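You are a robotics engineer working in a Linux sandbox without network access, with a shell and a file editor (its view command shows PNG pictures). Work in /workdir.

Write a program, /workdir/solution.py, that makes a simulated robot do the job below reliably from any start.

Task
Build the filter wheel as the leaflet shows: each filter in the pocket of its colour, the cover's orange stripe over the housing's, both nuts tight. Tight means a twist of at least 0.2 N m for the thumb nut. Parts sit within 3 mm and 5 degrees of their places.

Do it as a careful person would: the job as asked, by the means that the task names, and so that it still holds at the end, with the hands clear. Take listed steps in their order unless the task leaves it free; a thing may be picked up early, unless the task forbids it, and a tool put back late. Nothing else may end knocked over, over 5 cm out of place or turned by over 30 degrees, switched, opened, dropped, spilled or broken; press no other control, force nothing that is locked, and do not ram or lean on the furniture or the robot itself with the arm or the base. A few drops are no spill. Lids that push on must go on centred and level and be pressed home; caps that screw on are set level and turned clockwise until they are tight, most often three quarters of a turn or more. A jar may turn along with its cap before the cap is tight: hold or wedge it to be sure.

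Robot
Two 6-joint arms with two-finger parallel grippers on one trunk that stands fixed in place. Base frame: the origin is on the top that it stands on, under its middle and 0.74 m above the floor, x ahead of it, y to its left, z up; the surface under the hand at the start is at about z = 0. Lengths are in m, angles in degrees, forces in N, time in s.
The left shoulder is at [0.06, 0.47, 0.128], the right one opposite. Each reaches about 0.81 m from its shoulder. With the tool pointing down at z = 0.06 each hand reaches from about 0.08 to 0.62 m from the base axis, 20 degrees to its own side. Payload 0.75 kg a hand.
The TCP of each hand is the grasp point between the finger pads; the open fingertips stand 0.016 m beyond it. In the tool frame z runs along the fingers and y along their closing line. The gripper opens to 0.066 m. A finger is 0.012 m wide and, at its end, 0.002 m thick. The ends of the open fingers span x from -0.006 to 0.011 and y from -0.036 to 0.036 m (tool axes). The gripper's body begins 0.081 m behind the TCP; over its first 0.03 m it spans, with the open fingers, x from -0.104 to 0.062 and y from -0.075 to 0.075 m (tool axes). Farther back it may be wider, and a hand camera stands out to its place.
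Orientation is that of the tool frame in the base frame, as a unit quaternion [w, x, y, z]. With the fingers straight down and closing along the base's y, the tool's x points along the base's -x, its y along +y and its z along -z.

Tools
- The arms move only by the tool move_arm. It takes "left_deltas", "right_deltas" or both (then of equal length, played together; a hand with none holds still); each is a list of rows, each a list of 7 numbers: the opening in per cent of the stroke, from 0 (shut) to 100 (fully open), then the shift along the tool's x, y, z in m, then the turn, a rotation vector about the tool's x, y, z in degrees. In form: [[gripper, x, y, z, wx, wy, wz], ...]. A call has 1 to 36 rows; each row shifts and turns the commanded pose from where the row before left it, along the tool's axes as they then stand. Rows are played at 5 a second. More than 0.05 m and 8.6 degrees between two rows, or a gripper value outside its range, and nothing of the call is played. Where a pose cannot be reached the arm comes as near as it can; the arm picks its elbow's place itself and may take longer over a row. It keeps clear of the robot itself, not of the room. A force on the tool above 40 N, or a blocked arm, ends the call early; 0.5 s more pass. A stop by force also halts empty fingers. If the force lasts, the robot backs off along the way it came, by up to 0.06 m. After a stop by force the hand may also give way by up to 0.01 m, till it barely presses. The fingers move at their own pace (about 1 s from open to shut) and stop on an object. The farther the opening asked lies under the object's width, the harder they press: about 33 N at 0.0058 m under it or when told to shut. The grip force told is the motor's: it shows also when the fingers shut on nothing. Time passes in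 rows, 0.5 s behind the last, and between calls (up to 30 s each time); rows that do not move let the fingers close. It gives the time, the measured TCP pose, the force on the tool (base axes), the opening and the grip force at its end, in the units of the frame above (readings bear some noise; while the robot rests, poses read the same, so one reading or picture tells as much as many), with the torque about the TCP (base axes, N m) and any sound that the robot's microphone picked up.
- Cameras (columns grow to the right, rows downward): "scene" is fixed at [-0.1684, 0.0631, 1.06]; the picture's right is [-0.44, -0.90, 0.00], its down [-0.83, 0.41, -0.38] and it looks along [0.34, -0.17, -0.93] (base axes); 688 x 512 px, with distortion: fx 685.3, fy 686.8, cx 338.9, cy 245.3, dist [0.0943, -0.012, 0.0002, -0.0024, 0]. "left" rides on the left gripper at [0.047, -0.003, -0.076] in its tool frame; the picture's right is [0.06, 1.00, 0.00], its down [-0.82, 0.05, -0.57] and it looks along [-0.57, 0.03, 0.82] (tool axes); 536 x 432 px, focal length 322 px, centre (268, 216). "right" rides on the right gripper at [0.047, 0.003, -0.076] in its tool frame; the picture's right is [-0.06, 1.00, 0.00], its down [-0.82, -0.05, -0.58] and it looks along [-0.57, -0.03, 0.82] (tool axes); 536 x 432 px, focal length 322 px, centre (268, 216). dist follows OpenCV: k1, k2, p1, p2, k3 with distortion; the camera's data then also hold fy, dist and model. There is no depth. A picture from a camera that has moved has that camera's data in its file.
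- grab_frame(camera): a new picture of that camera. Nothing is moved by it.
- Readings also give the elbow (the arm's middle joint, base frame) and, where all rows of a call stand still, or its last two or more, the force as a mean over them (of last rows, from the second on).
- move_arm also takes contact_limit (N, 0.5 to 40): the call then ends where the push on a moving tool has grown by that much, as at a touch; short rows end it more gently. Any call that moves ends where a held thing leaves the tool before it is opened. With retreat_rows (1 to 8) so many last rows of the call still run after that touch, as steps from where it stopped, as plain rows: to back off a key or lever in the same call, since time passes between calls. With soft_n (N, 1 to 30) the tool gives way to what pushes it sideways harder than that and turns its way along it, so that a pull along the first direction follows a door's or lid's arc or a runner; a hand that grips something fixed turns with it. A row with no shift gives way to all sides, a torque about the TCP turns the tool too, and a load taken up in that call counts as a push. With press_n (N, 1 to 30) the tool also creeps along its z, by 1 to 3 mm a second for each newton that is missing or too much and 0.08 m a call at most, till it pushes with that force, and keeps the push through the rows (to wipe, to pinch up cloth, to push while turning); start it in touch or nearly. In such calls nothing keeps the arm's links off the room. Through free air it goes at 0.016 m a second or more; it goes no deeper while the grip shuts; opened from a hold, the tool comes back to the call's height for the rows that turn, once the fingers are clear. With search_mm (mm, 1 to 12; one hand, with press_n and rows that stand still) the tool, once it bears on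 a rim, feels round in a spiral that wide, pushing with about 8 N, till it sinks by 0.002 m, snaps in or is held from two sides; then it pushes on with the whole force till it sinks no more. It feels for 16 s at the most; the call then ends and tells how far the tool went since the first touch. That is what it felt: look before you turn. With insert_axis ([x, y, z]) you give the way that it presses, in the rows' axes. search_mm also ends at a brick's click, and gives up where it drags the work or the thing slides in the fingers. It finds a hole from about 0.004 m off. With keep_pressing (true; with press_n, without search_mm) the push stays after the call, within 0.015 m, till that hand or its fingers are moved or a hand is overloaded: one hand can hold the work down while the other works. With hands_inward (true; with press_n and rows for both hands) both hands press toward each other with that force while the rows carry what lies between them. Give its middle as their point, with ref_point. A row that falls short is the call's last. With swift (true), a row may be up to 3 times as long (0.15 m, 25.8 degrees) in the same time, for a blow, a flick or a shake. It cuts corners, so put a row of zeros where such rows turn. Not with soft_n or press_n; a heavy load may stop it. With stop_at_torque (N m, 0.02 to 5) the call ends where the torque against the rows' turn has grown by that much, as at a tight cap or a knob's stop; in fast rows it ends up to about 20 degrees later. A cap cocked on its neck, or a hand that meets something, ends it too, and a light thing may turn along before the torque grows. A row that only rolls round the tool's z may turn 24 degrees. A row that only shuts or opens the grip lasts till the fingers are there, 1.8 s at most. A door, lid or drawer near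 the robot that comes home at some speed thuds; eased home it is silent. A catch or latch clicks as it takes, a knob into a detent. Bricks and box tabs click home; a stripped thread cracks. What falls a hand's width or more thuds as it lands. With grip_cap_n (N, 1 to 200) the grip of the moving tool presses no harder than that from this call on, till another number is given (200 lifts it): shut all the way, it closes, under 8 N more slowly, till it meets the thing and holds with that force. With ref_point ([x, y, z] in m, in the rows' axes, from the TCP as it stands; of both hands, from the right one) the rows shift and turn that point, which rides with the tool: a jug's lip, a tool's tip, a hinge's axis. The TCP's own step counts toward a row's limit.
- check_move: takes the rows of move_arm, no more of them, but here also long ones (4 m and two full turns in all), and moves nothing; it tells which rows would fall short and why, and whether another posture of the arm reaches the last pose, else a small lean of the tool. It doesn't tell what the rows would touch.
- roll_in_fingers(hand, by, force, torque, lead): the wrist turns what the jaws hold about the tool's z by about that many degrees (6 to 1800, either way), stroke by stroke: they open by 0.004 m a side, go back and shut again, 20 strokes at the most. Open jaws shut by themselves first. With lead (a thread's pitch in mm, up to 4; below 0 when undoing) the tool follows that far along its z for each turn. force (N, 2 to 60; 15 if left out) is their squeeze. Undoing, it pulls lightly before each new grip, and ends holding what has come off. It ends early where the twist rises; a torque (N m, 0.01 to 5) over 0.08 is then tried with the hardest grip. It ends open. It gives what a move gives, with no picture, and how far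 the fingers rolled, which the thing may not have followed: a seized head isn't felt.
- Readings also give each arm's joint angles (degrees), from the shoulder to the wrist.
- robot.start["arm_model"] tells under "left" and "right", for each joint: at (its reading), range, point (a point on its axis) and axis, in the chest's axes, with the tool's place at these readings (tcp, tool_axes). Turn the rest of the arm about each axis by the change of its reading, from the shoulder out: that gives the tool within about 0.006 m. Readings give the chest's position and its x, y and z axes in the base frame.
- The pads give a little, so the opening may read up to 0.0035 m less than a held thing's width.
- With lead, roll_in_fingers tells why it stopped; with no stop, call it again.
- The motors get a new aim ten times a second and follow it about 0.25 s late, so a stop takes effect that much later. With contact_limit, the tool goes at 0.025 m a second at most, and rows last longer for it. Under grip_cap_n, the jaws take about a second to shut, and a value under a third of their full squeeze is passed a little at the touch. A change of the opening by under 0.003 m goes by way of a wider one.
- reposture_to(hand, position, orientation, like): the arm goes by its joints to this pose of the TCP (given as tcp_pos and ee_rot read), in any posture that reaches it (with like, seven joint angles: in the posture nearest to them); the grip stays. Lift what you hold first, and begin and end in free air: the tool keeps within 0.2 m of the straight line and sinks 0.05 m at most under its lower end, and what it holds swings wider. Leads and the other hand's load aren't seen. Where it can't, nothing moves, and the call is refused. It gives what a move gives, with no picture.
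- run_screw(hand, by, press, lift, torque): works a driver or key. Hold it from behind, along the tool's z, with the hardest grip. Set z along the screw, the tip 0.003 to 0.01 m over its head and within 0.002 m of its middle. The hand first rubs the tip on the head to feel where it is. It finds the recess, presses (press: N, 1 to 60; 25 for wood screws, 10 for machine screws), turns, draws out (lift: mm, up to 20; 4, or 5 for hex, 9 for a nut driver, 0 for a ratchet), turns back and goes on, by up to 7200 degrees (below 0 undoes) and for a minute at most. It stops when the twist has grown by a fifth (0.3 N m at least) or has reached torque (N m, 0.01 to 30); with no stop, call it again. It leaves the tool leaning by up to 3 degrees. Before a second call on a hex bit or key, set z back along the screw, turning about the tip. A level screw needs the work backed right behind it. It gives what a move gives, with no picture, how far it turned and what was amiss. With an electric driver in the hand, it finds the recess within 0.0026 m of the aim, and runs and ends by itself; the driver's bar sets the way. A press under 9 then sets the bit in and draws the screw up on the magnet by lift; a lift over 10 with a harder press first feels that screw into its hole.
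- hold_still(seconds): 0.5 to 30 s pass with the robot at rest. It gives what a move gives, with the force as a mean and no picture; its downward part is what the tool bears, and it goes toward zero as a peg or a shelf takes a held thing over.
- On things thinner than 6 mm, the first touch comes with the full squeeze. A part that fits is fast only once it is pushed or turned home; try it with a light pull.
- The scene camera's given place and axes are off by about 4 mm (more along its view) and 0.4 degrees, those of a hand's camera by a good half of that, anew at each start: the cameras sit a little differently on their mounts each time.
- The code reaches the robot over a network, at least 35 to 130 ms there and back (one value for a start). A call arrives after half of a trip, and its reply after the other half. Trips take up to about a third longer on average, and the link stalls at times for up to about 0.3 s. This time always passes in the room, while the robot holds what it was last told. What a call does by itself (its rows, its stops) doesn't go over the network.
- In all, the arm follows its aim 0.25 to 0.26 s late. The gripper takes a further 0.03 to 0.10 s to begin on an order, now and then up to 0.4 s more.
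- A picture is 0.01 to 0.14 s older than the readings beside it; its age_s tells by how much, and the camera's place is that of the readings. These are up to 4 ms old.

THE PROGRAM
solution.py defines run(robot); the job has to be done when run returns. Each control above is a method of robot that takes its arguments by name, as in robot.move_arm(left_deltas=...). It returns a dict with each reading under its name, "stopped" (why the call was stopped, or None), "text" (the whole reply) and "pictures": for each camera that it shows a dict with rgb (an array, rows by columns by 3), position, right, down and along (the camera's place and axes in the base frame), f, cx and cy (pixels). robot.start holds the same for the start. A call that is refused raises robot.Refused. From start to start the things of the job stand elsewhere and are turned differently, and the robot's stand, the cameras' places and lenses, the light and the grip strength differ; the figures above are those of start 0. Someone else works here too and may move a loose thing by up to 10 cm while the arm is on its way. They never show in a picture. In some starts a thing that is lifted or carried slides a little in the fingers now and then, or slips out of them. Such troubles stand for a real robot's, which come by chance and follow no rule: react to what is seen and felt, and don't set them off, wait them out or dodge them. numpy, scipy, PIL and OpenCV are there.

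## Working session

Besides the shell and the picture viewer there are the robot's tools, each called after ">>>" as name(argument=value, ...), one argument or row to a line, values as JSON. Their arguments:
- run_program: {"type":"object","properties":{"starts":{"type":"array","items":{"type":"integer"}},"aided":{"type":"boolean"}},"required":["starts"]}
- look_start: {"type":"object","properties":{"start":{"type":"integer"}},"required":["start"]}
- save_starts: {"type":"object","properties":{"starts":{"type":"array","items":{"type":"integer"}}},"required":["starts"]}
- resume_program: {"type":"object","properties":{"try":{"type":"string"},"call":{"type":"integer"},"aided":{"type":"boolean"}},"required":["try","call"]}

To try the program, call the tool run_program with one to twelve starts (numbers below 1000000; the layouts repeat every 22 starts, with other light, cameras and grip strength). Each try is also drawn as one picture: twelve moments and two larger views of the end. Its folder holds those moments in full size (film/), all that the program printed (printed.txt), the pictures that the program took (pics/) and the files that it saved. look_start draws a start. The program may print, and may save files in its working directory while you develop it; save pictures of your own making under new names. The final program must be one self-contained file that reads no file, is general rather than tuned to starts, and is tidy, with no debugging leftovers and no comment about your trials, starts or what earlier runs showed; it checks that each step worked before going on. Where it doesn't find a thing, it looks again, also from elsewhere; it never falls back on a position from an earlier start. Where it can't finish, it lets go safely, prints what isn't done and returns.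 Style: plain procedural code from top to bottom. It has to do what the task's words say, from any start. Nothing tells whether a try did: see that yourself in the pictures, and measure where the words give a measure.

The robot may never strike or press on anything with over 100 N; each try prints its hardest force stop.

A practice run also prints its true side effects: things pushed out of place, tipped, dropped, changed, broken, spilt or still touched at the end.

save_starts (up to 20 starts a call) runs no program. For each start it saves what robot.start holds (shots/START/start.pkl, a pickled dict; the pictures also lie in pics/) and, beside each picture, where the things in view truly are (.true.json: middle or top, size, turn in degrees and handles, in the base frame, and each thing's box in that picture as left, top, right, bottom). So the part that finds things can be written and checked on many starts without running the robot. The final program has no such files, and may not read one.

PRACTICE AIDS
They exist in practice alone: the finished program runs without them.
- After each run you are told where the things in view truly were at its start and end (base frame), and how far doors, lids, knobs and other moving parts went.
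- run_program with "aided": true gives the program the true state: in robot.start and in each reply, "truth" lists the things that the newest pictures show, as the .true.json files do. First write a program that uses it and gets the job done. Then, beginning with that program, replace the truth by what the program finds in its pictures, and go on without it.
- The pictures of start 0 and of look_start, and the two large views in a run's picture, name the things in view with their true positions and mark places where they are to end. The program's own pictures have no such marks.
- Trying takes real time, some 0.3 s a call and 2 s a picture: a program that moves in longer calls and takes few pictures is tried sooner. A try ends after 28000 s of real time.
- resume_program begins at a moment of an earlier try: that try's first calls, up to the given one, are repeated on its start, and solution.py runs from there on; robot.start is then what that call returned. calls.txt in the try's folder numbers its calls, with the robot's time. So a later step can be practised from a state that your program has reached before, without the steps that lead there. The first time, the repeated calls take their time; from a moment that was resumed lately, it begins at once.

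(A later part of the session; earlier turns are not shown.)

View /workdir/runs/023_start1114/film.png

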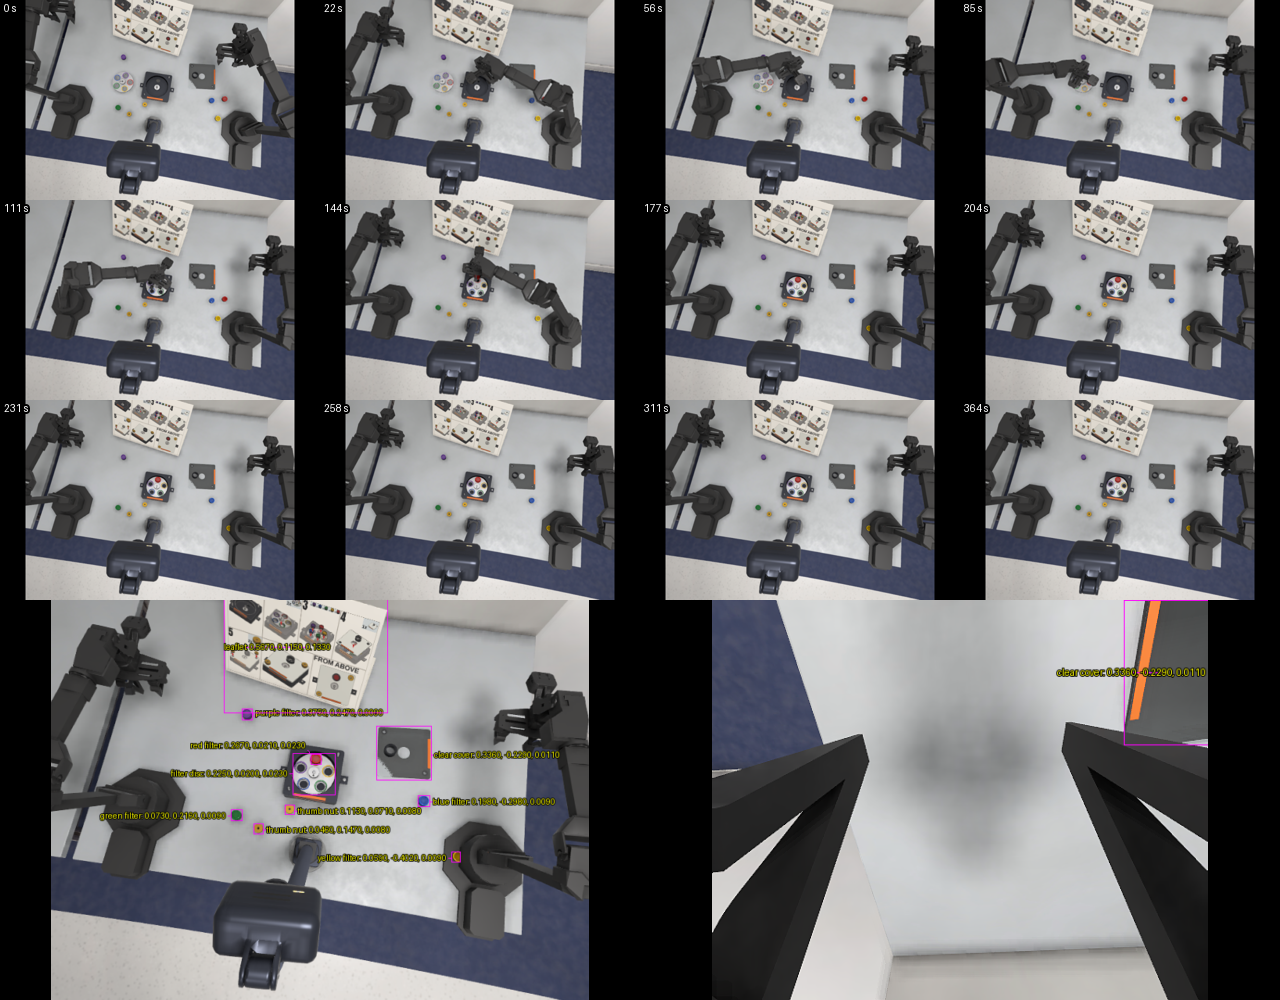

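```bash
cd /workdir; ls; wc -l src/*.py; cat build.sh; cat src/1_head.py src/2_arm.py
```

```text
__pycache__
build.sh
dev
pics
runs
shots
solution.py
src
start0
view
  126 src/1_head.py
  226 src/2_arm.py
  179 src/3_edges.py
  167 src/4_models.py
  129 src/5_find.py
  114 src/6_search.py
  108 src/7_grips.py
  247 src/8_handling.py
   75 src/9_run.py
   98 src/x_base.py
   28 src/x_chk.py
  122 src/x_exp.py
   19 src/x_scan.py
 1638 total
#!/bin/bash
# build.sh [last part] ; FINAL=1 leaves the harness out
cd /workdir/src
if [ -n "$1" ]; then cat [1-4]_*.py $1 > ../solution.py; else cat [0-9]_*.py > ../solution.py; fi
[ -z "$FINAL" ] && cat ../dev/tail.py >> ../solution.py
python -m py_compile ../solution.py && wc -l ../solution.py
"""Builds the filter wheel: disc, five filters, cover and two thumb nuts.

Lengths are in mm. A pose is a 4 x 4 matrix in the base frame. The frame of a part lies in the
middle of its underside, with z up and x toward the red pocket, the port or the window.
"""
from types import SimpleNamespace

import cv2
import numpy as np

HANDS = ("left", "right")
SIDE = {"left": 1, "right": -1}
UP = np.array([0.0, 0.0, 1.0])
DEG = np.pi / 180

# Measures of the parts.
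HOUSING_HALF, HOUSING_TOP, BORE, STUD_TOP, WASHER_TOP = 76.8, 32.0, 63.0, 53.0, 12.0
STUDS = ((60.0, -60.0), (-60.0, 60.0))
DISC_TOP, POCKET_CIRCLE = 8.0, 42.0
POCKETS = {"red": 0, "yellow": -72, "green": -144, "blue": 144, "purple": 72}
PLATE_TOP, PORT = 5.6, 42.0
# Where the fingers take a part: x and radius of the round grip, its top, height of the fingertips.
GRIPS = {"disc": (0.0, 15.0, 22.0, 11.0), "cover": (PORT, 17.8, 21.1, 9.0),
         "filter": (0.0, 13.6, 17.0, 8.0), "nut": (0.0, 12.6, 15.0, 5.5)}
OUTER_RADIUS = {"disc": 60.2, "cover": 106.0, "filter": 14.0, "nut": 13.0}
# For each kind of part: the height of its underside when it is in place (a nut: before it is screwed
# down), how far above that it is lined up, and by how much it may miss that height.
SEATS = {"disc": (12.0, 32.0, 2.5), "filter": (14.7, 20.0, 2.7), "cover": (32.0, 30.0, 4.0), "nut": (43.4, 17.0, 5.0)}
PITCH, TIGHT, COVER_NUT = 1.0, 0.2, 37.6
WRIST_FRICTION = 0.04

# Colours: hue in degrees, and the change of red, green and blue from grey into the colour.
HUES = {"red": 3, "yellow": 45, "green": 132, "blue": 222, "purple": 271, "nut": 41, "stripe": 22}
TINTS = {name: 0.6 * np.array(tint) for name, tint in {
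    "red": (1, -0.5, -0.5), "yellow": (0.55, 0.45, -1), "green": (-0.75, 1, -0.25),
    "blue": (-0.85, -0.15, 1), "purple": (0.25, -1, 0.75), "nut": (0.75, 0.25, -1),
    "stripe": (1, 0, -1)}.items()}
BRIGHTER = np.ones(3) / 3
ANY_STEP = np.zeros(3)

# The arms.
FINGERTIP, STROKE, WRIST_LENGTH, REACH = 16.3, 66.0, 200.0, 593.0
MAX_TWIST = 165 * DEG
CARRY_HEIGHT = 105.0
BACK_OFF = np.array([1.4, 3.0, 2.4, 1.5, -2.0, 2.0]) * DEG
STROKE_TURN = 310
# The robot's camera post and the feet of its arms, as (height, radius).
POST = ((35, 42), (70, 34), (130, 22), (200, 22), (270, 22))
ARM_FOOT = ((14, 104), (70, 66))
# Where the left hand searches the table from, as (x, y, yaw), and where it views the housing from, as
# (distance back from its middle, height, yaw). The right hand does the mirror image.
LOOKOUTS = ((200, 100, 0), (300, 270, 0), (320, 200, 60), (220, 290, 90), (150, 250, 180), (170, 100, -170))
CALIBRATION_VIEWS = ((0, 150, 0), (60, 115, -135), (70, 115, -45), (0, 105, 80))

job = SimpleNamespace()


class Stuck(Exception):
    """The job cannot go on."""


# ---------------------------------------------------------------- poses

def pose(turn=np.eye(3), place=(0, 0, 0)):
    result = np.eye(4)
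    result[:3, :3], result[:3, 3] = turn, place
    return result


def turn_by(vector):
    return cv2.Rodrigues(np.array(vector, float))[0]


def turn_vector(turn):
    sine = np.array([turn[2, 1] - turn[1, 2], turn[0, 2] - turn[2, 0], turn[1, 0] - turn[0, 1]]) / 2
    size = np.linalg.norm(sine)
    return sine * np.arctan2(size, (np.trace(turn) - 1) / 2) / size if size > 1e-12 else sine


def inverse(frame):
    return pose(frame[:3, :3].T, -frame[:3, :3].T @ frame[:3, 3])


def apply(frame, points):
    return np.asarray(points, float) @ frame[:3, :3].T + frame[:3, 3]


def nudge(step):
    return pose(turn_by(step[3:]), step[:3])


def difference(first, second):
    """The shift and turn from the first pose to the second, in the axes of the first."""
    between = inverse(first) @ second
    return np.r_[between[:3, 3], turn_vector(between[:3, :3])]


def level(x, y, z=0.0, yaw=0.0):
    return pose(turn_by(UP * yaw), (x, y, z))


def pointing_down(place, yaw):
    return pose(turn_by(UP * yaw) @ np.diag([-1.0, 1.0, -1.0]), place)


def raised(frame, height):
    return pose(frame[:3, :3], frame[:3, 3] + UP * height)


def yaw_of(frame):
    return np.arctan2(-frame[0, 1], frame[1, 1])


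def tilt_of(frame):
    return np.arccos(min(abs(frame[2, 2]), 1.0))


def wrap(angle):
    return (angle + np.pi) % (2 * np.pi) - np.pi


def apart(first, second):
    """The distance between two poses, seen from above."""
    return np.linalg.norm(first[:2, 3] - second[:2, 3])


# ---------------------------------------------------------------- arms

JOINTS = [0, 1, 3, 4, 5, 6]


def describe_arm(start, hand):
    model, chest = start["arm_model"][hand], np.array(start["chest position"])
    axes = np.array(model["axis"])[JOINTS]
    points = (np.array(model["point"])[JOINTS] + chest) * 1000
    tool = pose(nearest_turn(np.array(model["tool_axes"]).T), (np.array(model["tcp"]) + chest) * 1000)
    return SimpleNamespace(
        at=np.array(model["at"])[JOINTS] * DEG, axes=axes / np.linalg.norm(axes, axis=1)[:, None],
        points=points, tool=tool, shoulder=points[1], mount=nominal_mount(hand),
        aim=read_pose(hand), opening=STROKE, load=None)


def nearest_turn(matrix):
    left, _, right = np.linalg.svd(matrix)
    return left @ right


def forward(hand, angles):
    """The tool's pose at these joint angles, and its Jacobian in base axes."""
    arm, frame, axes, points = job.arms[hand], np.eye(4), [], []
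    for axis, point, angle in zip(arm.axes, arm.points, angles - arm.at):
        axes.append(frame[:3, :3] @ axis)
        points.append(apply(frame, point))
        turn = turn_by(axis * angle)
        frame = frame @ pose(turn, point - turn @ point)
    frame = frame @ arm.tool
    return frame, np.c_[np.cross(axes, frame[:3, 3] - np.array(points)), axes].T


def solve_angles(hand, goal, angles):
    weight = np.array([1, 1, 1, 300, 300, 300])
    for _ in range(30):
        frame, jacobian = forward(hand, angles)
        miss = weight * np.r_[goal[:3, 3] - frame[:3, 3], turn_vector(goal[:3, :3] @ frame[:3, :3].T)]
        if np.abs(miss).max() < 0.005:
            break
        jacobian = jacobian * weight[:, None]
        step = np.linalg.solve(jacobian.T @ jacobian + 10 * np.eye(6), jacobian.T @ miss)
        angles = angles + step * min(1, 0.3 / np.abs(step).max())
    return angles


def read_pose(hand):
    w, *vector = job.reply[hand + "_ee_rot"]
    size = max(np.linalg.norm(vector), 1e-9)
    turn = turn_by(np.array(vector) * 2 * np.arctan2(size, w) / size)
    return pose(turn, np.array(job.reply[hand + "_tcp_pos"]) * 1000)


def read_angles(hand):
    rounded = np.array(job.reply[hand + "_joint angles"])[JOINTS] * DEG
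    return (rounded + solve_angles(hand, read_pose(hand), rounded)) / 2


def read_opening(hand):
    return job.reply[hand + "_opening"] * 1000


def offsets(hand):
    """How far the true joint angles lie from their readings, as far as is known by now."""
    return job.errors[6 * HANDS.index(hand):][:6]


def tool_pose(hand):
    return forward(hand, read_angles(hand) + offsets(hand))[0]


def bearing(hand, place):
    x, y = (place - job.arms[hand].shoulder)[:2]
    return np.arctan2(y, x)


def nearest_hand(frame):
    return min(HANDS, key=lambda hand: np.linalg.norm(frame[:3, 3] - job.arms[hand].shoulder))


def twist(hand, frame):
    """The turn of the tool against the arm, which the last joint limits."""
    return wrap(yaw_of(frame) - bearing(hand, frame[:3, 3]))


def strain(hand, frame):
    """How awkward the pose is for this arm: near 0 if it is easy, infinite if it is out of reach."""
    stretch = np.linalg.norm(frame[:3, 3] - WRIST_LENGTH * frame[:3, 2] - job.arms[hand].shoulder)
    turn = abs(twist(hand, frame))
    if stretch > REACH or turn > MAX_TWIST:
        return np.inf
    return max(stretch - REACH + 20, 0) / 5 + (turn / MAX_TWIST) ** 2 + 4 * (turn > MAX_TWIST - 10 * DEG)


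def rows_along(start, frames, opening):
    rows = []
    for frame in frames:
        step = difference(start, frame)
        count = int(max(1, np.ceil(np.linalg.norm(step[:3]) / 48), np.ceil(np.linalg.norm(step[3:]) / DEG / 8.4)))
        for index in range(count):
            shift = turn_by(step[3:] * index / count).T @ step[:3] / count / 1000
            rows.append([100 * opening / STROKE, *shift.tolist(), *(step[3:] / count / DEG).tolist()])
        start = frame
    return rows


def play(hand, frames, **options):
    """Leads the aim through these poses, given as the motors read them. Tells whether it got there."""
    arm = job.arms[hand]
    rows = rows_along(arm.aim, frames, arm.opening)
    for first in range(0, len(rows), 36):
        job.reply = job.robot.move_arm(**{hand + "_deltas": rows[first:first + 36]}, **options)
        if job.reply["stopped"] or "out of reach" in job.reply["text"]:
            arm.aim = read_pose(hand)
            return False
    arm.aim = frames[-1]
    return True


def angles_along(hand, frames):
    """The joint readings at which the tool truly takes these poses."""
    angles, path = read_angles(hand), []
    for frame in frames:
        angles = solve_angles(hand, frame, angles)
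        path.append(angles - offsets(hand))
    return path


def as_read(hand, frames):
    return [forward(hand, angles)[0] for angles in angles_along(hand, frames)]


def set_opening(hand, opening):
    job.arms[hand].opening = opening
    play(hand, [job.arms[hand].aim] * 2)


def pulled_in(hand, place, margin=-6):
    """The place itself, or the nearest one at that height which the arm can reach."""
    shoulder = job.arms[hand].shoulder
    limit = np.sqrt((REACH - margin) ** 2 - (place[2] + WRIST_LENGTH - shoulder[2]) ** 2)
    out = (place - shoulder)[:2]
    return np.r_[shoulder[:2] + out * min(1, limit / np.linalg.norm(out)), place[2]]


def pushed_out(hand, place):
    """The nearest place where the hand can turn clear of the camera post and of its own arm."""
    for centre, room in ((np.zeros(2), 175), (job.arms[hand].shoulder[:2], 230)):
        out = place[:2] - centre
        place = np.r_[centre + out * max(1, room / np.linalg.norm(out)), place[2]]
    return place


def route(hand, start, goal, height):
    """Poses that lead up to that height, across and down to the goal."""
    first, last = (pulled_in(hand, np.r_[frame[:2, 3], max(height, frame[2, 3])]) for frame in (start, goal))
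    leaving, arriving = (pointing_down(pushed_out(hand, place), yaw_of(frame))
                         for place, frame in ((first, start), (last, goal)))
    twists = [twist(hand, start) + wrap(twist(hand, leaving) - twist(hand, start)),
              twist(hand, goal) + wrap(twist(hand, arriving) - twist(hand, goal))]
    count = int(max(np.linalg.norm(last - first) / 32, abs(twists[1] - twists[0]) / DEG / 5.5)) + 1
    frames = [pose(start[:3, :3], first)]
    for share in (1 - np.cos(np.linspace(0, np.pi, count + 1))) / 2:
        place = pushed_out(hand, leaving[:3, 3] + share * (arriving[:3, 3] - leaving[:3, 3]))
        turn = np.clip(twists[0] + share * (twists[1] - twists[0]), -MAX_TWIST, MAX_TWIST)
        frames.append(pointing_down(place, bearing(hand, place) + turn))
    return frames + [pose(goal[:3, :3], last), goal]


def make_way(hand, goal):
    """Sends the other arm away if it might be in this one's way."""
    other = HANDS[1 - HANDS.index(hand)]
    if SIDE[other] * read_pose(other)[1, 3] < 330 and SIDE[hand] * goal[1, 3] < 330:
        park(other)


def travel(hand, goal, height=CARRY_HEIGHT):
    """Takes the tool over the parts to the goal."""
    make_way(hand, goal)
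    return play(hand, as_read(hand, route(hand, tool_pose(hand), goal, height)))


def park(hand):
    return play(hand, as_read(hand, route(hand, tool_pose(hand), parking_pose(hand), 160)))


def parking_pose(hand):
    return pointing_down((330, 450 * SIDE[hand], 190), 0)


def settle(hand, goal, tolerance):
    """Brings the tool exactly to a pose close by. Tells whether it is there or nearly so.

    Friction leaves each joint behind its aim, so the joints come in from the same side every time,
    the side on which a descent goes on, and what they then lack is added to the next aim.
    """
    arm, angles = job.arms[hand], angles_along(hand, [goal])[0]
    approach = [forward(hand, angles - share * BACK_OFF)[0] for share in (1, 1, 0.6, 0.3, 0.1, 0)]
    for attempt in range(9):
        if not play(hand, approach):
            return False
        arm.aim = arm.aim @ nudge(difference(arm.aim, read_pose(hand)) * (0.6 if attempt else 1))
        miss, allowed = difference(goal, tool_pose(hand)), tolerance + max(attempt - 2, 0) / 8
        if np.linalg.norm(miss[:2]) < allowed and abs(miss[2]) < 2.5 and np.linalg.norm(miss[3:]) < allowed * DEG:
            break
    return np.linalg.norm(miss[:3]) < 4


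def within_reach(hand, goal):
    """Asks the robot whether the arm can come down to this pose, with some room to spare all round."""
    make_way(hand, goal)
    frames = route(hand, tool_pose(hand), raised(goal, 40), CARRY_HEIGHT)
    frames = frames[:-2:3] + frames[-2:] + [level(x, y, -3) @ goal for x, y in ((3, 3), (3, -3), (-3, -3), (-3, 3))]
    angles = angles_along(hand, frames + [raised(goal, 25)])
    aims = [job.arms[hand].aim] + [forward(hand, each)[0] for each in angles + [angles[-1] - BACK_OFF]]
    steps = [difference(*pair) for pair in zip(aims, aims[1:])]
    rows = [[70, *(step[:3] / 1000).tolist(), *(step[3:] / DEG).tolist()] for step in steps]
    return "fall short" not in job.robot.check_move(**{hand + "_deltas": rows})["text"]


def shift_up(hand, height, step=4.0, **options):
    """Moves the aim straight up, or down for a height below zero."""
    aim, count = job.arms[hand].aim, int(np.ceil(abs(height) / step))
    return play(hand, [raised(aim, height * (index + 1) / count) for index in range(count)], **options)
```

```bash
cd /workdir; cat src/7_grips.py src/8_handling.py
```

```text
# ---------------------------------------------------------------- choosing a grip

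def hull_of(name):
    """Points round the foot and the top of a part, in its own frame."""
    x, radius, top, _ = GRIPS[kind_of(name)]
    if name == "cover":
        return np.vstack([square_outline(HOUSING_HALF, PLATE_TOP)[:, :3], ring_points(x, 0, top, radius)])
    outer = OUTER_RADIUS[kind_of(name)]
    return np.vstack([ring_points(0, 0, 0, outer, 40), ring_points(0, 0, DISC_TOP, outer, 40), ring_points(x, 0, top, radius)])


def obstacles(place):
    """Points on the edges of all that stands on the table, but for the loose part at this place."""
    housing = [square_outline(HOUSING_HALF, HOUSING_TOP)[:, :3], ring_points(0, 0, HOUSING_TOP, BORE, 60)]
    housing += [ring_points(x, y, STUD_TOP, 3, 4) for x, y in STUDS] + [ring_points(0, y, 6, 12) for y in (-90, 90)]
    points = [apply(housing_pose(), np.vstack(housing))] + [ring_points(0, 0, z, radius) for z, radius in POST]
    points += [ring_points(*arm.shoulder[:2], z, radius, 60) for arm in job.arms.values() for z, radius in ARM_FOOT]
    points += [apply(where, hull_of(name)) for name, where in job.loose + job.built if where is not place]
    return np.vstack(points)


def room_for_hand(grasp, opening, points):
    """How far the open hand, and the camera's line of sight to the fingertips, keep from the points."""
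    x, y, z = apply(inverse(grasp), points).T
    rise = np.clip(FINGERTIP - z, 0, 110)
    back = np.where(rise > 90, 108, 2 + 0.36 * rise)
    return np.max([x - 16 - 0.5 * rise, -x - back, np.abs(y) - opening / 2 - 2 - 0.45 * rise, 4 * (z - FINGERTIP)], 0).min()


def wide_opening(name):
    return 2 * GRIPS[kind_of(name)][1] + 15


def grasp_pose(name, place, yaw, lean):
    """The tool's pose for taking the part. A nut is held on the wrist's axis, all else mid-pad."""
    x, _, _, tips = GRIPS[kind_of(name)]
    tip_to_tool = pose(place=(0 if name == "nut" else -2.5, 0, -FINGERTIP))
    return pointing_down(apply(place, (x, 0, tips)), yaw) @ nudge((0, 0, 0, 0, lean, 0)) @ tip_to_tool


def turned_to(name, place, yaw):
    """The frame of a round part may be turned to the hand's yaw."""
    return place @ level(0, 0, 0, wrap(yaw - yaw_of(place))) if is_round(name) else place


def possible_grips(name, place, seat):
    """The ways for one arm to take the part from its place to the seat, each with its cost."""
    kind, points, grips = kind_of(name), obstacles(place), []
    turns = {"filter": (0, 15, -15, 30, -30), "nut": (0, 45, -45, 90, -90, 180)}.get(kind, (0,))
    for lean in (0, 8, -8, 15, -15, 21):
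        for yaw in np.arange(0, 360, 10) * DEG:
            lying = turned_to(name, place, yaw)
            grasp = grasp_pose(name, lying, yaw, lean * DEG)
            cost = 2 * abs(lean) + 4 * max(0, 12 - room_for_hand(grasp, wide_opening(name), points))
            cost += sum(20 * max(0, np.cos(yaw - failed)) ** 3 for failed in job.failed_yaws)
            if kind == "cover":
                cost += 12 * (1 + np.cos(yaw - yaw_of(place)))
            for hand in HANDS:
                ways = []
                for turn in turns:
                    aimed = seat @ level(0, 0, 0, turn * DEG)
                    release = aimed @ inverse(lying) @ grasp
                    total = cost + abs(turn) / 15 + strain(hand, raised(grasp, 60)) + strain(hand, raised(release, 40))
                    ways.append(SimpleNamespace(cost=total, hand=hand, yaw=yaw, lean=lean * DEG, place=place,
                                                seat=aimed, grasp=grasp, release=release))
                grips.append(min(ways, key=lambda way: way.cost))
    return [grip for grip in grips if grip.cost < np.inf]


def choose_grip(grips):
    """The cheapest of these grips that the arm can reach, or None. One that it can't counts against its like."""
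    for _ in range(min(len(grips), 60)):
        grip = min(grips, key=lambda each: each.cost)
        if within_reach(grip.hand, grip.grasp) and within_reach(grip.hand, grip.release):
            return grip
        grips = [each for each in grips if each is not grip]
        for each in grips:
            if each.hand == grip.hand and each.place is grip.place and each.lean == grip.lean:
                each.cost += 15 * max(0, np.cos(each.yaw - grip.yaw)) ** 8
    return None


def free_spot(name, place):
    """The best free spot on the table that both arms reach."""
    points, best_room, best = obstacles(place), -np.inf, None
    for x in range(110, 400, 15):
        for y in range(-120, 121, 15):
            where = level(x, y, 0, yaw_of(place))
            above = raised(grasp_pose(name, where, 0, 0), 75)
            room = np.linalg.norm(points[:, :2] - (x, y), axis=1).min() - OUTER_RADIUS[kind_of(name)]
            room = min(room, 45) - abs(y) / 30 - x / 60 - min(100, max(strain(hand, above) for hand in HANDS) ** 2)
            if room > best_room and apart(where, housing_pose()) > 100:
                best_room, best = room, where
    return best if best_room > 5 else None


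def plan_move(name, seat, handover_cost):
    """The best grip for taking a part of this name to the seat, or else to where the other arm can fetch it."""
    places = [place for place in places_of(name) if apart(place, seat) < 30] or places_of(name)
    grips = [grip for place in places for grip in possible_grips(name, place, seat)]
    for place in places if all(grip.cost > handover_cost for grip in grips) else ():
        spot = free_spot(name, place)
        for grip in possible_grips(name, place, spot) if spot is not None else ():
            grip.cost += handover_cost
            grips.append(grip)
    return choose_grip(grips)


# ---------------------------------------------------------------- picking and placing
# An arm's load has the part's name, its pose in the tool frame, and the place it was taken from.

def holds(hand, name):
    width = 2 * GRIPS[kind_of(name)][1]
    return width - 7 < read_opening(hand) < width + 3


def lift_clear(hand, height=60):
    shift_up(hand, height, 10)


def let_go(hand, name):
    set_opening(hand, wide_opening(name))
    job.arms[hand].load = None
    lift_clear(hand)


def approach(name, grip):
    """Brings the open hand right over the part. Gives the part's pose, or None if the grip doesn't suit it."""
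    hand, place = grip.hand, grip.place
    job.arms[hand].opening = wide_opening(name) if place[2, 3] > 8 else STROKE
    job.failed_yaws.append(grip.yaw)
    if not travel(hand, raised(grip.grasp, 65)):
        return None
    found = locate(hand, name, place)
    forget(name, place)
    if not found:
        return None
    remember(name, found.pose)
    lying = turned_to(name, found.pose, grip.yaw)
    job.arms[hand].opening = wide_opening(name)
    if apart(lying, place) > 15 or abs(wrap(yaw_of(lying) - yaw_of(turned_to(name, place, grip.yaw)))) > 8 * DEG:
        job.failed_yaws = []
        return None
    if not settle(hand, raised(grasp_pose(name, lying, grip.yaw, grip.lean), 25), 1.5):
        return None
    found = fit_part(look(hand), name, [lying], 3)
    if not found:
        return None
    remember(name, found.pose)
    return turned_to(name, found.pose, grip.yaw) if apart(found.pose, lying) < 8 else None


def pick_up(name, grip):
    """Takes the part off the table. Tells whether the hand now holds it."""
    hand, lying = grip.hand, approach(name, grip)
    if lying is None:
        return False
    grasp = grasp_pose(name, lying, grip.yaw, grip.lean)
    if settle(hand, raised(grasp, 25), 0.9):
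        shift_up(hand, grasp[2, 3] - tool_pose(hand)[2, 3], contact_limit=15)
    if tool_pose(hand)[2, 3] > grasp[2, 3] + 4:
        lift_clear(hand)
        return False
    set_opening(hand, 0)
    forget(name, lying)
    job.arms[hand].load = SimpleNamespace(name=name, pose=inverse(tool_pose(hand)) @ lying, origin=lying)
    if holds(hand, name):
        lift_clear(hand, 50)
    if not holds(hand, name):
        let_go(hand, name)
        remember(name, lying)
    return job.arms[hand].load is not None


def check_load(hand):
    """Measures how the part sits in the fingers. Gives the picture, or None if the part is gone."""
    load = job.arms[hand].load
    if not holds(hand, load.name):
        return None
    view, tool = look(hand), tool_pose(hand)
    found = fit_part(view, load.name, [tool @ load.pose], 3)
    if found:
        load.pose = inverse(tool) @ found.pose
    blank_out(view, project(view, apply(tool @ load.pose, hull_of(load.name))))
    return view


def disc_in(view):
    """The pose of the disc on its shaft, where it has a little play to turn."""
    index = [name for name, _ in job.built].index("disc")
    for name, place in job.built[index + 1:]:
        blank_out(view, project(view, apply(place, hull_of(name)[40:])), 2)
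    found = fit(view, job.built[index][1], disc_outline, (1.0, 1.0, 0.3, 2.5), reaches=(6, 4, 3, 2))
    if found.count > 50:
        job.built[index] = "disc", found.pose
    return job.built[index][1]


def pocket_pose(disc, colour):
    """The seat of a filter, turned so that the fingers close along the circle of the pockets."""
    return disc @ level(*pocket_place(colour), SEATS["filter"][0] - SEATS["disc"][0], POCKETS[colour] * DEG)


def set_down(hand, seat):
    """Lines the load up over the seat and lowers it till it bears. Tells whether it went all the way."""
    load, on_table = job.arms[hand].load, seat[2, 3] == 0
    _, gap, slack = SEATS[kind_of(load.name)]
    travel(hand, raised(seat, gap + 20) @ inverse(load.pose), CARRY_HEIGHT + (20 if load.name == "cover" else 0))
    for attempt in range(5):
        if holds(hand, load.name):
            settle(hand, raised(seat, gap) @ inverse(load.pose), 1.2)
        view = check_load(hand)
        if view is None:
            return False
        if load.name in POCKETS and not on_table:
            seat = level(*pocket_pose(disc_in(view), load.name)[:3, 3], yaw_of(seat))
        aside = level(0, 0, 0, attempt * 2 * np.pi / 3)[:2, 0] * (attempt > 1)
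        settle(hand, raised(seat, gap) @ level(*aside) @ inverse(load.pose), 0.6)
        if not holds(hand, load.name):
            return False
        shift_up(hand, seat[2, 3] - 3.5 - (tool_pose(hand) @ load.pose)[2, 3], 3, contact_limit=18)
        if check_load(hand) is None:
            return False
        reached = tool_pose(hand) @ load.pose
        if on_table or reached[2, 3] < seat[2, 3] + slack and tilt_of(reached) < 6 * DEG:
            return True
        lift_clear(hand, gap + 8)
    return False


def sits_well(view, name, seat):
    """Looks whether the part lies on its seat. Gives its pose, or None."""
    if name in POCKETS:
        blank = SimpleNamespace(**vars(view))
        blank_out(blank, project(view, apply(seat, hull_of(name)[40:])), 2)
        seat = level(*pocket_pose(disc_in(blank), name)[:3, 3], yaw_of(seat))
        found = fit(view, seat, lambda eye: seated_filter_outline(eye, name), (2, 0.2, 0.3, 1))
    else:
        found = fit(view, seat, model_of(name), (2, 3, 0.4 if name == "nut" else 2, 3))
    miss = difference(seat, found.pose)
    good = found.share > 0.4 and found.count > 30 and np.linalg.norm(miss[:2]) < 2.5 and abs(miss[2]) < SEATS[kind_of(name)][2] + 1
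    return found.pose if good and np.linalg.norm(miss[3:]) < 4.5 * DEG else None


def confirm(hand, name, seat):
    """Makes sure of a part that was just let go, from other sides too if need be. Gives its pose, or None."""
    reached, last = sits_well(look(hand), name, seat), tool_pose(hand)
    for swing in (50, -50):
        if reached is None:
            travel(hand, pointing_down(pulled_in(hand, last[:3, 3], 12), yaw_of(last) + swing * DEG))
            reached = sits_well(look(hand), name, seat)
    return reached


def put_back(hand):
    """Returns the load, if there still is one, to the table."""
    load = job.arms[hand].load
    if holds(hand, load.name):
        spot = free_spot(load.name, load.origin) if load.origin[2, 3] > 8 else None
        spot = level(*load.origin[:2, 3], 0, yaw_of(load.origin)) if spot is None else spot
        if set_down(hand, spot):
            remember(load.name, spot)
    let_go(hand, load.name)


def install(name, seat):
    """Fetches the part and puts it on the seat, starting over where a step fails."""
    job.failed_yaws, handover_cost = [], 20
    for _ in range(16):
        search(name)
        grip = plan_move(name, seat, handover_cost)
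        if grip is None:
            forget(name, places_of(name)[0])
        if grip is None or not pick_up(name, grip):
            continue
        if not set_down(grip.hand, grip.seat):
            put_back(grip.hand)
            continue
        let_go(grip.hand, name)
        reached = confirm(grip.hand, name, grip.seat) if grip.seat[2, 3] > 0 else None
        if reached is not None:
            job.built.append((name, reached))
            job.wanted.remove(name)
            return
        remember(name, grip.seat)
        job.failed_yaws, handover_cost = [], 500
    raise Stuck(f"the {title_of(name)} would not go into its place")


def strays():
    """Looks over the disc from several sides. Gives the colours of the filters that aren't in their pockets."""
    colours, hand = list(POCKETS), nearest_hand(housing_pose())
    for yaw in (-90, -30, -150, 30):
        if colours:
            view_housing(hand, 30, 100, yaw)
            view, disc = look(hand), job.built[0][1]
            colours = [colour for colour in colours if sits_well(view, colour, pocket_pose(disc, colour)) is None]
    return colours


# ---------------------------------------------------------------- the thumb nuts

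def roll(hand, degrees, step, pitch, **options):
    """Turns the tool clockwise and follows a thread of that pitch. Tells whether it went all the way."""
    arm, count = job.arms[hand], int(abs(degrees) / step) + 1
    row = [100 * arm.opening / STROKE, 0, 0, pitch * degrees / count / 360 / 1000, 0, 0, degrees / count]
    job.reply = job.robot.move_arm(**{hand + "_deltas": [row] * count}, **options)
    arm.aim = read_pose(hand) if job.reply["stopped"] else arm.aim @ level(0, 0, pitch * degrees / 360, degrees * DEG)
    return not job.reply["stopped"]


def regrip(hand, nut):
    """Winds the open hand back over the nut and takes hold of it again. Tells whether it has it."""
    arm, facing_out = job.arms[hand], bearing(hand, nut[:3, 3])
    grasp = grasp_pose("nut", nut, facing_out + STROKE_TURN / 2 * DEG, 0)
    back = STROKE_TURN / 2 - twist(hand, tool_pose(hand)) / DEG
    roll(hand, -back, 22, 0)
    if settle(hand, raised(grasp, 18), 1.0):
        shift_up(hand, grasp[2, 3] - tool_pose(hand)[2, 3], contact_limit=18)
    if tool_pose(hand)[2, 3] < grasp[2, 3] + 7:
        set_opening(hand, 0)
    return holds(hand, "nut")


def count_above(twists, share):
    return sum(each > share * TIGHT for each in twists)


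def wrench(hand):
    """Turns on in small steps, as the fingers slip on the nut and only bite now and then. Gives the twists felt."""
    twists = []
    while len(twists) < 24 and count_above(twists, 1.4) < 2 and twist(hand, tool_pose(hand)) > 8 * DEG - MAX_TWIST:
        roll(hand, 3, 1.5, 0)
        twists.append(job.reply[hand + "_torque"][2] - WRIST_FRICTION)
    return twists


def tighten(stud):
    """Screws the nut on this stud down, stroke by stroke. Tells whether it is down on the cover and tight."""
    hand, height, twists = nearest_hand(stud), SEATS["nut"][0], []
    job.arms[hand].opening = wide_opening("nut")
    travel(hand, raised(grasp_pose("nut", stud, bearing(hand, stud[:3, 3]) + 120 * DEG, 0), 30))
    for _ in range(18):
        if regrip(hand, level(*stud[:2, 3], max(height, COVER_NUT))):
            before = twist(hand, tool_pose(hand))
            if not roll(hand, STROKE_TURN - 30, 10, PITCH, stop_at_torque=0.15):
                twists += wrench(hand)
            height -= PITCH * (before - twist(hand, tool_pose(hand))) / (2 * np.pi)
        set_opening(hand, wide_opening("nut"))
        lift_clear(hand, 32)
        if count_above(twists, 1.4) >= 2 or len(twists) > 40 and count_above(twists, 1.15) >= 5:
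            return height < COVER_NUT + 1.5
    return False
```

```bash
cd /workdir; cat src/9_run.py src/6_search.py; cat dev/tail.py dev/tr.sh
```

```text
# ---------------------------------------------------------------- the job

def prepare(robot):
    job.robot, job.reply = robot, robot.start
    job.errors, job.scene_shift = np.zeros(15), np.eye(4)
    job.doubt = np.diag(np.r_[np.tile([0.7, 0.7, 0.7, 2, 2, 2], 2) * DEG, 10, 10, 0.5 * DEG]) ** 2
    job.arms = {hand: describe_arm(robot.start, hand) for hand in HANDS}
    job.loose, job.built, job.failed_yaws = [], [], []
    job.wanted = ["housing", "disc", *POCKETS, "cover", "nut", "nut"]


def find_housing():
    for hand in HANDS:
        park(hand)
        for x, y in ((280, 330), (220, 300), (380, 380)):
            if find_mount(hand):
                break
            travel(hand, pointing_down((x, y * SIDE[hand], 150), 0))
    search("housing")
    place = places_of("housing")[0]
    job.errors[12:] = *place[:2, 3], yaw_of(place)
    forget("housing", place)
    job.wanted.remove("housing")
    for hand in reversed(HANDS):
        calibrate(hand)
    job.scene_shift = pose(place=housing_pose()[:3, 3] - place[:3, 3])
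    job.loose = [(name, job.scene_shift @ where) for name, where in job.loose]


def fill_pockets():
    colours = list(POCKETS)
    for _ in range(3):
        for colour in colours:
            install(colour, pocket_pose(job.built[0][1], colour))
        colours = strays()
        if not colours:
            return
        job.wanted = colours + job.wanted
        job.loose += [(name, place) for name, place in job.built if name in colours]
        job.built = [(name, place) for name, place in job.built if name not in colours]
    raise Stuck("the filters don't stay in their pockets")


def build():
    find_housing()
    install("disc", raised(housing_pose(), SEATS["disc"][0]))
    fill_pockets()
    install("cover", raised(housing_pose(), SEATS["cover"][0]))
    tight = []
    for x, y in STUDS:
        stud = housing_pose() @ level(x, y, SEATS["nut"][0], np.arctan2(-y, -x))
        install("nut", stud)
        tight.append(tighten(stud))
    if not all(tight):
        raise Stuck("a nut is not tight on the cover")


def withdraw():
    """Puts down whatever is still held and takes both hands away."""
    for hand in HANDS:
        if job.arms[hand].load:
            put_back(hand)
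        if job.arms[hand].opening == 0:
            let_go(hand, "nut")
        park(hand)


def run(robot):
    prepare(robot)
    try:
        build()
        print("The filter wheel is built.")
    except (Stuck, robot.Refused) as trouble:
        print(f"Not finished: {trouble}. Not yet in place: {', '.join(job.wanted) or 'nothing'}.")
    withdraw()
# ---------------------------------------------------------------- keeping track of the parts
# job.loose and job.built list the parts that lie about and those that are in place, as (name, pose).

def places_of(name):
    return [place for other, place in job.loose if other == name]


def forget(name, place):
    job.loose = [(other, where) for other, where in job.loose
                 if other != name or name == "nut" and apart(where, place) > 30]


def remember(name, place):
    forget(name, place)
    job.loose.append((name, place))


def hide_built_nuts(view):
    for name, place in job.built:
        if name == "nut":
            blank_out(view, project(view, apply(place, hull_of(name))), 8)


def survey(view):
    """Notes all the parts that the picture shows and that are still needed."""
    hide_built_nuts(view)
    top = top_view(view)
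    for name in dict.fromkeys(job.wanted):
        for place in spot(view, top, name):
            remember(name, place)


def scene_view():
    view = make_view(take_picture("scene"))
    view.camera = job.scene_shift @ view.camera
    return view


def search(name):
    """Looks for a part that isn't known: with the scene camera, then with the hands from many places."""
    if len(places_of(name)) < job.wanted.count(name):
        for hand in HANDS:
            park(hand)
        survey(scene_view())
    for height, swing in ((260, 0), (200, 35)):
        for hand in HANDS:
            for x, y, yaw in LOOKOUTS:
                if places_of(name):
                    return
                job.arms[hand].opening = STROKE
                travel(hand, pointing_down((x, y * SIDE[hand], height), (yaw - swing) * SIDE[hand] * DEG))
                survey(look(hand))
    if not places_of(name):
        raise Stuck(f"the {title_of(name)} is nowhere to be seen")


def title_of(name):
    return f"{name} filter" if name in POCKETS else name


def best_fit(view, name, guesses, leeway):
    """The best fit of the part from any of these guesses, or None if none suits the picture."""
    model, yaws = model_of(name), (0,) if is_round(name) else (-6, -3, 0, 3, 6)
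    fits = [fit(view, start, model, leeway, guess)
            for guess in guesses for start in (guess, shift_to_edges(view, guess, model, 44, yaws))]
    best = max(fits, key=lambda found: found.count * found.share)
    return best if best.share > 0.45 and best.count > 45 else None


def fit_part(view, name, guesses, leeway):
    """Like best_fit, but a small part shows its tilt poorly: it keeps that of the guess unless it plainly can't."""
    steady = best_fit(view, name, guesses, (leeway, 3, 0.4, 4)) if is_round(name) else None
    if steady and steady.share > 0.75:
        return steady
    tilted = best_fit(view, name, guesses, (leeway, leeway, 3.5, 4))
    return tilted if tilted and (not steady or tilted.share > steady.share + 0.2) else steady


def locate(hand, name, place):
    """Measures a part that should lie below the hand, though it may have been moved. Gives the fit or None."""
    view = look(hand)
    hide_built_nuts(view)
    guesses = [place]
    spotted = sorted(spot(view, top_view(view), name), key=lambda where: apart(where, place))
    for where in spotted[:1]:
        sight = view.camera[:3, 3] - where[:3, 3]
        heights = (0, 16, 32) if name != "housing" and apart(where, housing_pose()) < 115 else (0,)
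        guesses += [pose(where[:3, :3], where[:3, 3] + sight * height / sight[2]) for height in heights]
    return fit_part(view, name, guesses, 10)


def view_housing(hand, back, height, yaw):
    """Takes the open hand to where it looks at the housing from that side."""
    turn = yaw * SIDE[hand] * DEG
    place = apply(housing_pose() @ level(0, 0, 0, turn), (-back, 0, height))
    job.arms[hand].opening = STROKE
    travel(hand, pointing_down(pulled_in(hand, place, 12), turn))


def calibrate(hand):
    """Shows the housing to the hand from several sides, to learn the offsets of the arm's joints."""
    good = 0
    for back, height, yaw in CALIBRATION_VIEWS:
        for rise, swing in ((0, 0), (30, 20)):
            view_housing(hand, back, height + rise, yaw - swing)
            found = locate(hand, "housing", housing_pose())
            if found:
                learn_offsets(hand, found)
                good += 1
                break
    if good < 2:
        raise Stuck(f"the {hand} hand cannot make out the housing")




# ======================= development harness =======================
import pickle as _pk, os as _os, time as _time, traceback as _tb
np.set_printoptions(precision=2, suppress=True, linewidth=200)
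_LOG = []
class _Proxy:
    def __init__(s, robot):
        s._r = robot; s.start = robot.start; s.Refused = robot.Refused; s.n = 0; s.last = robot.start
        s.old = []
        if robot.start['clock'] > 0:
            import glob
            run, n = open('/workdir/dev/resume.txt').read().split(); run = glob.glob(f'/workdir/runs/{run}*')[0]
            s.start = _pk.load(open(run + '/start.pkl', 'rb')); f = open(run + '/log.pkl', 'rb'); s.old = [_pk.load(f) for _ in range(int(n))]
        _pk.dump(s.start, open('start.pkl', 'wb')); s.f = open('log.pkl', 'wb'); s.t = open('trace.txt', 'w')
    def __getattr__(s, name):
        def call(**kw):
            try:
                if s.n < len(s.old):
                    assert s.old[s.n][0] == name, ('diverged', s.n, name, s.old[s.n][0])
                    r = s.old[s.n][2]
                    if isinstance(r, str): raise s.Refused(r)
                else: r = getattr(s._r, name)(**kw)
            except s.Refused as e:
                s.n += 1; _pk.dump((name, kw, str(e)), s.f); s.f.flush(); note('REFUSED', name, str(e)[:300]); raise
            s.n += 1; _pk.dump((name, kw, r), s.f); s.f.flush()
            if 'truth' in r and r['truth']: s.truth = r['truth']
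            if r.get('stopped') or name not in ('move_arm', 'grab_frame', 'check_move') or 'out of reach' in r['text'] and name != 'check_move':
                note('   >', name, r.get('stopped'), '|', ' / '.join(l for l in r['text'].split('\n') if not l.startswith(('left_', 'right_', 'chest', 'left joints', 'right joints')))[:400])
            return r
        return call
def note(*a):
    r = job.robot; print(f'[{r.n}]', *a, file=r.t, flush=True)
_fit0 = fit
DRAW = {}
def fit(view, frame, model, leeway, expected=None, reaches=(8, 5, 3, 2, 2)):
    f = _fit0(view, frame, model, leeway, expected, reaches)
    import sys
    who = sys._getframe(1).f_code.co_name
    d = difference(frame if expected is None else expected, f.pose)
    if hasattr(job, 'robot'):
        if who not in ('best_fit', '<listcomp>', 'spot_striped'): note('  fit', who, f'n={f.count} share={f.share:.2f}', 'at', f.pose[:3, 3], f'yaw={yaw_of(f.pose)/DEG:.1f} tilt={tilt_of(f.pose)/DEG:.1f}', 'moved', d[:3], d[3:] / DEG, 'sd', np.sqrt(np.diag(f.covariance))[:3])
        if DRAW.get('on'): DRAW.setdefault('fits', []).append((job.robot.n, who, view.image, view.free.copy(), _draw_points(view, f.pose, model))); DRAW.setdefault('raw', []).append((job.robot.n, who, SimpleNamespace(**vars(view)), f.pose))
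    return f
def _draw_points(view, frame, model):
    o, px, nr = in_picture(view, frame, model)
    if len(o) == 0: return px, np.zeros(0)
    t, s = find_edges(view, px, nr, o[:, 9:], 2)
    return px, np.where(s > 2.5, np.abs(((t - px) * nr).sum(1)), -1)
_settle0 = settle
def settle(hand, goal, tolerance):
    n = job.robot.n; ok = _settle0(hand, goal, tolerance); d = difference(goal, tool_pose(hand))
    note('  settle', hand, ok, 'calls', job.robot.n - n, 'goal', goal[:3, 3], 'miss', d[:3], d[3:] / DEG)
    return ok
def _brief(a):
    if isinstance(a, np.ndarray) and a.shape == (4, 4): return f'<{a[0,3]:.1f} {a[1,3]:.1f} {a[2,3]:.1f} y{yaw_of(a)/DEG:.1f} t{tilt_of(a)/DEG:.1f}>'
    if isinstance(a, SimpleNamespace):
        if hasattr(a, 'image'): return 'view'
        if hasattr(a, 'share'): return f'fit{_brief(a.pose)} n={a.count} s={a.share:.2f}'
        if hasattr(a, 'cost'): return f'grip({a.hand} cost={a.cost:.1f} yaw={a.yaw/DEG:.0f} lean={a.lean/DEG:.0f} from={_brief(a.place)} seat={_brief(a.seat)})'
        return '..'
    if isinstance(a, list) and len(a) > 20: return f'[{len(a)} items]'
    if isinstance(a, (list, tuple)): return '[' + ' '.join(_brief(b) for b in a) + ']'
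    if isinstance(a, (float, np.floating)): return f'{a:.2f}'
    return str(a)
def _state(hand):
    arm = job.arms[hand]; t = tool_pose(hand); r = job.reply
    return f'tool{_brief(t)} op={read_opening(hand):.1f} F={r[hand+"_force"]} Tz={r[hand+"_torque"][2]}' + (f' held={arm.load.pose[:3,3]} part{_brief(t @ arm.load.pose)}' if arm.load else '')
def _wrap(name, before=False, extra=None):
    f0 = globals()[name]
    def f(*a, **k):
        if before and hasattr(job, 'arms'): note('##', name, _brief(a), f't={job.reply.get("clock")}')
        r = f0(*a, **k)
        if hasattr(job, 'arms'): note('=', name, _brief(a), '->', _brief(r), extra(*a) if extra else '')
        return r
    globals()[name] = f
for _n in ('install', 'tighten', 'put_back', 'calibrate'): _wrap(_n, True)
for _n in ('choose_grip', 'free_spot', 'confirm', 'fit_part', 'pick_up', 'set_down', 'sits_well', 'find_mount', 'strays', 'within_reach') :
    if _n in globals() and _n != 'spot_disc': _wrap(_n)
for _n in ('shift_up', 'check_load', 'roll', 'regrip', 'set_opening'): _wrap(_n, False, lambda h, *a: _state(h))
_wrap('survey', False, lambda *a: _brief(job.loose))
_wrap('learn_offsets', False, lambda *a: f'{_brief(housing_pose())} {job.errors[:12]/DEG}')
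_run0 = run
def run(robot):
    try: _run0(robot if type(robot).__name__ == 'Fake' else _Proxy(robot))
    except Exception: print(_tb.format_exc()); note(_tb.format_exc())
    print('calls', job.robot.n, 'clock', job.reply.get('clock'), 'cpu', round(_time.process_time(), 1))
#!/bin/bash
# tr.sh RUN from to [grep pattern] : compact trace
awk -v a=${2:-0} -v b=${3:-99999} '{n=substr($1,2)+0; if($1 !~ /^\[[0-9]+\]$/ || (n>=a && n<=b)) print}' runs/$1*/trace.txt | grep -E "${4:-.}" | sed -E 's/\[view ([a-z]+) \[.*\]\] ->/\1 ->/; s/ sd \[.*//; s/-> None tool/tool/; s/= //; s/ +/ /g; s/move_arm None \| clock: [0-9.]+ \/ //; s/approached as far as the arm can: //' | cut -c1-${W:-190}
```

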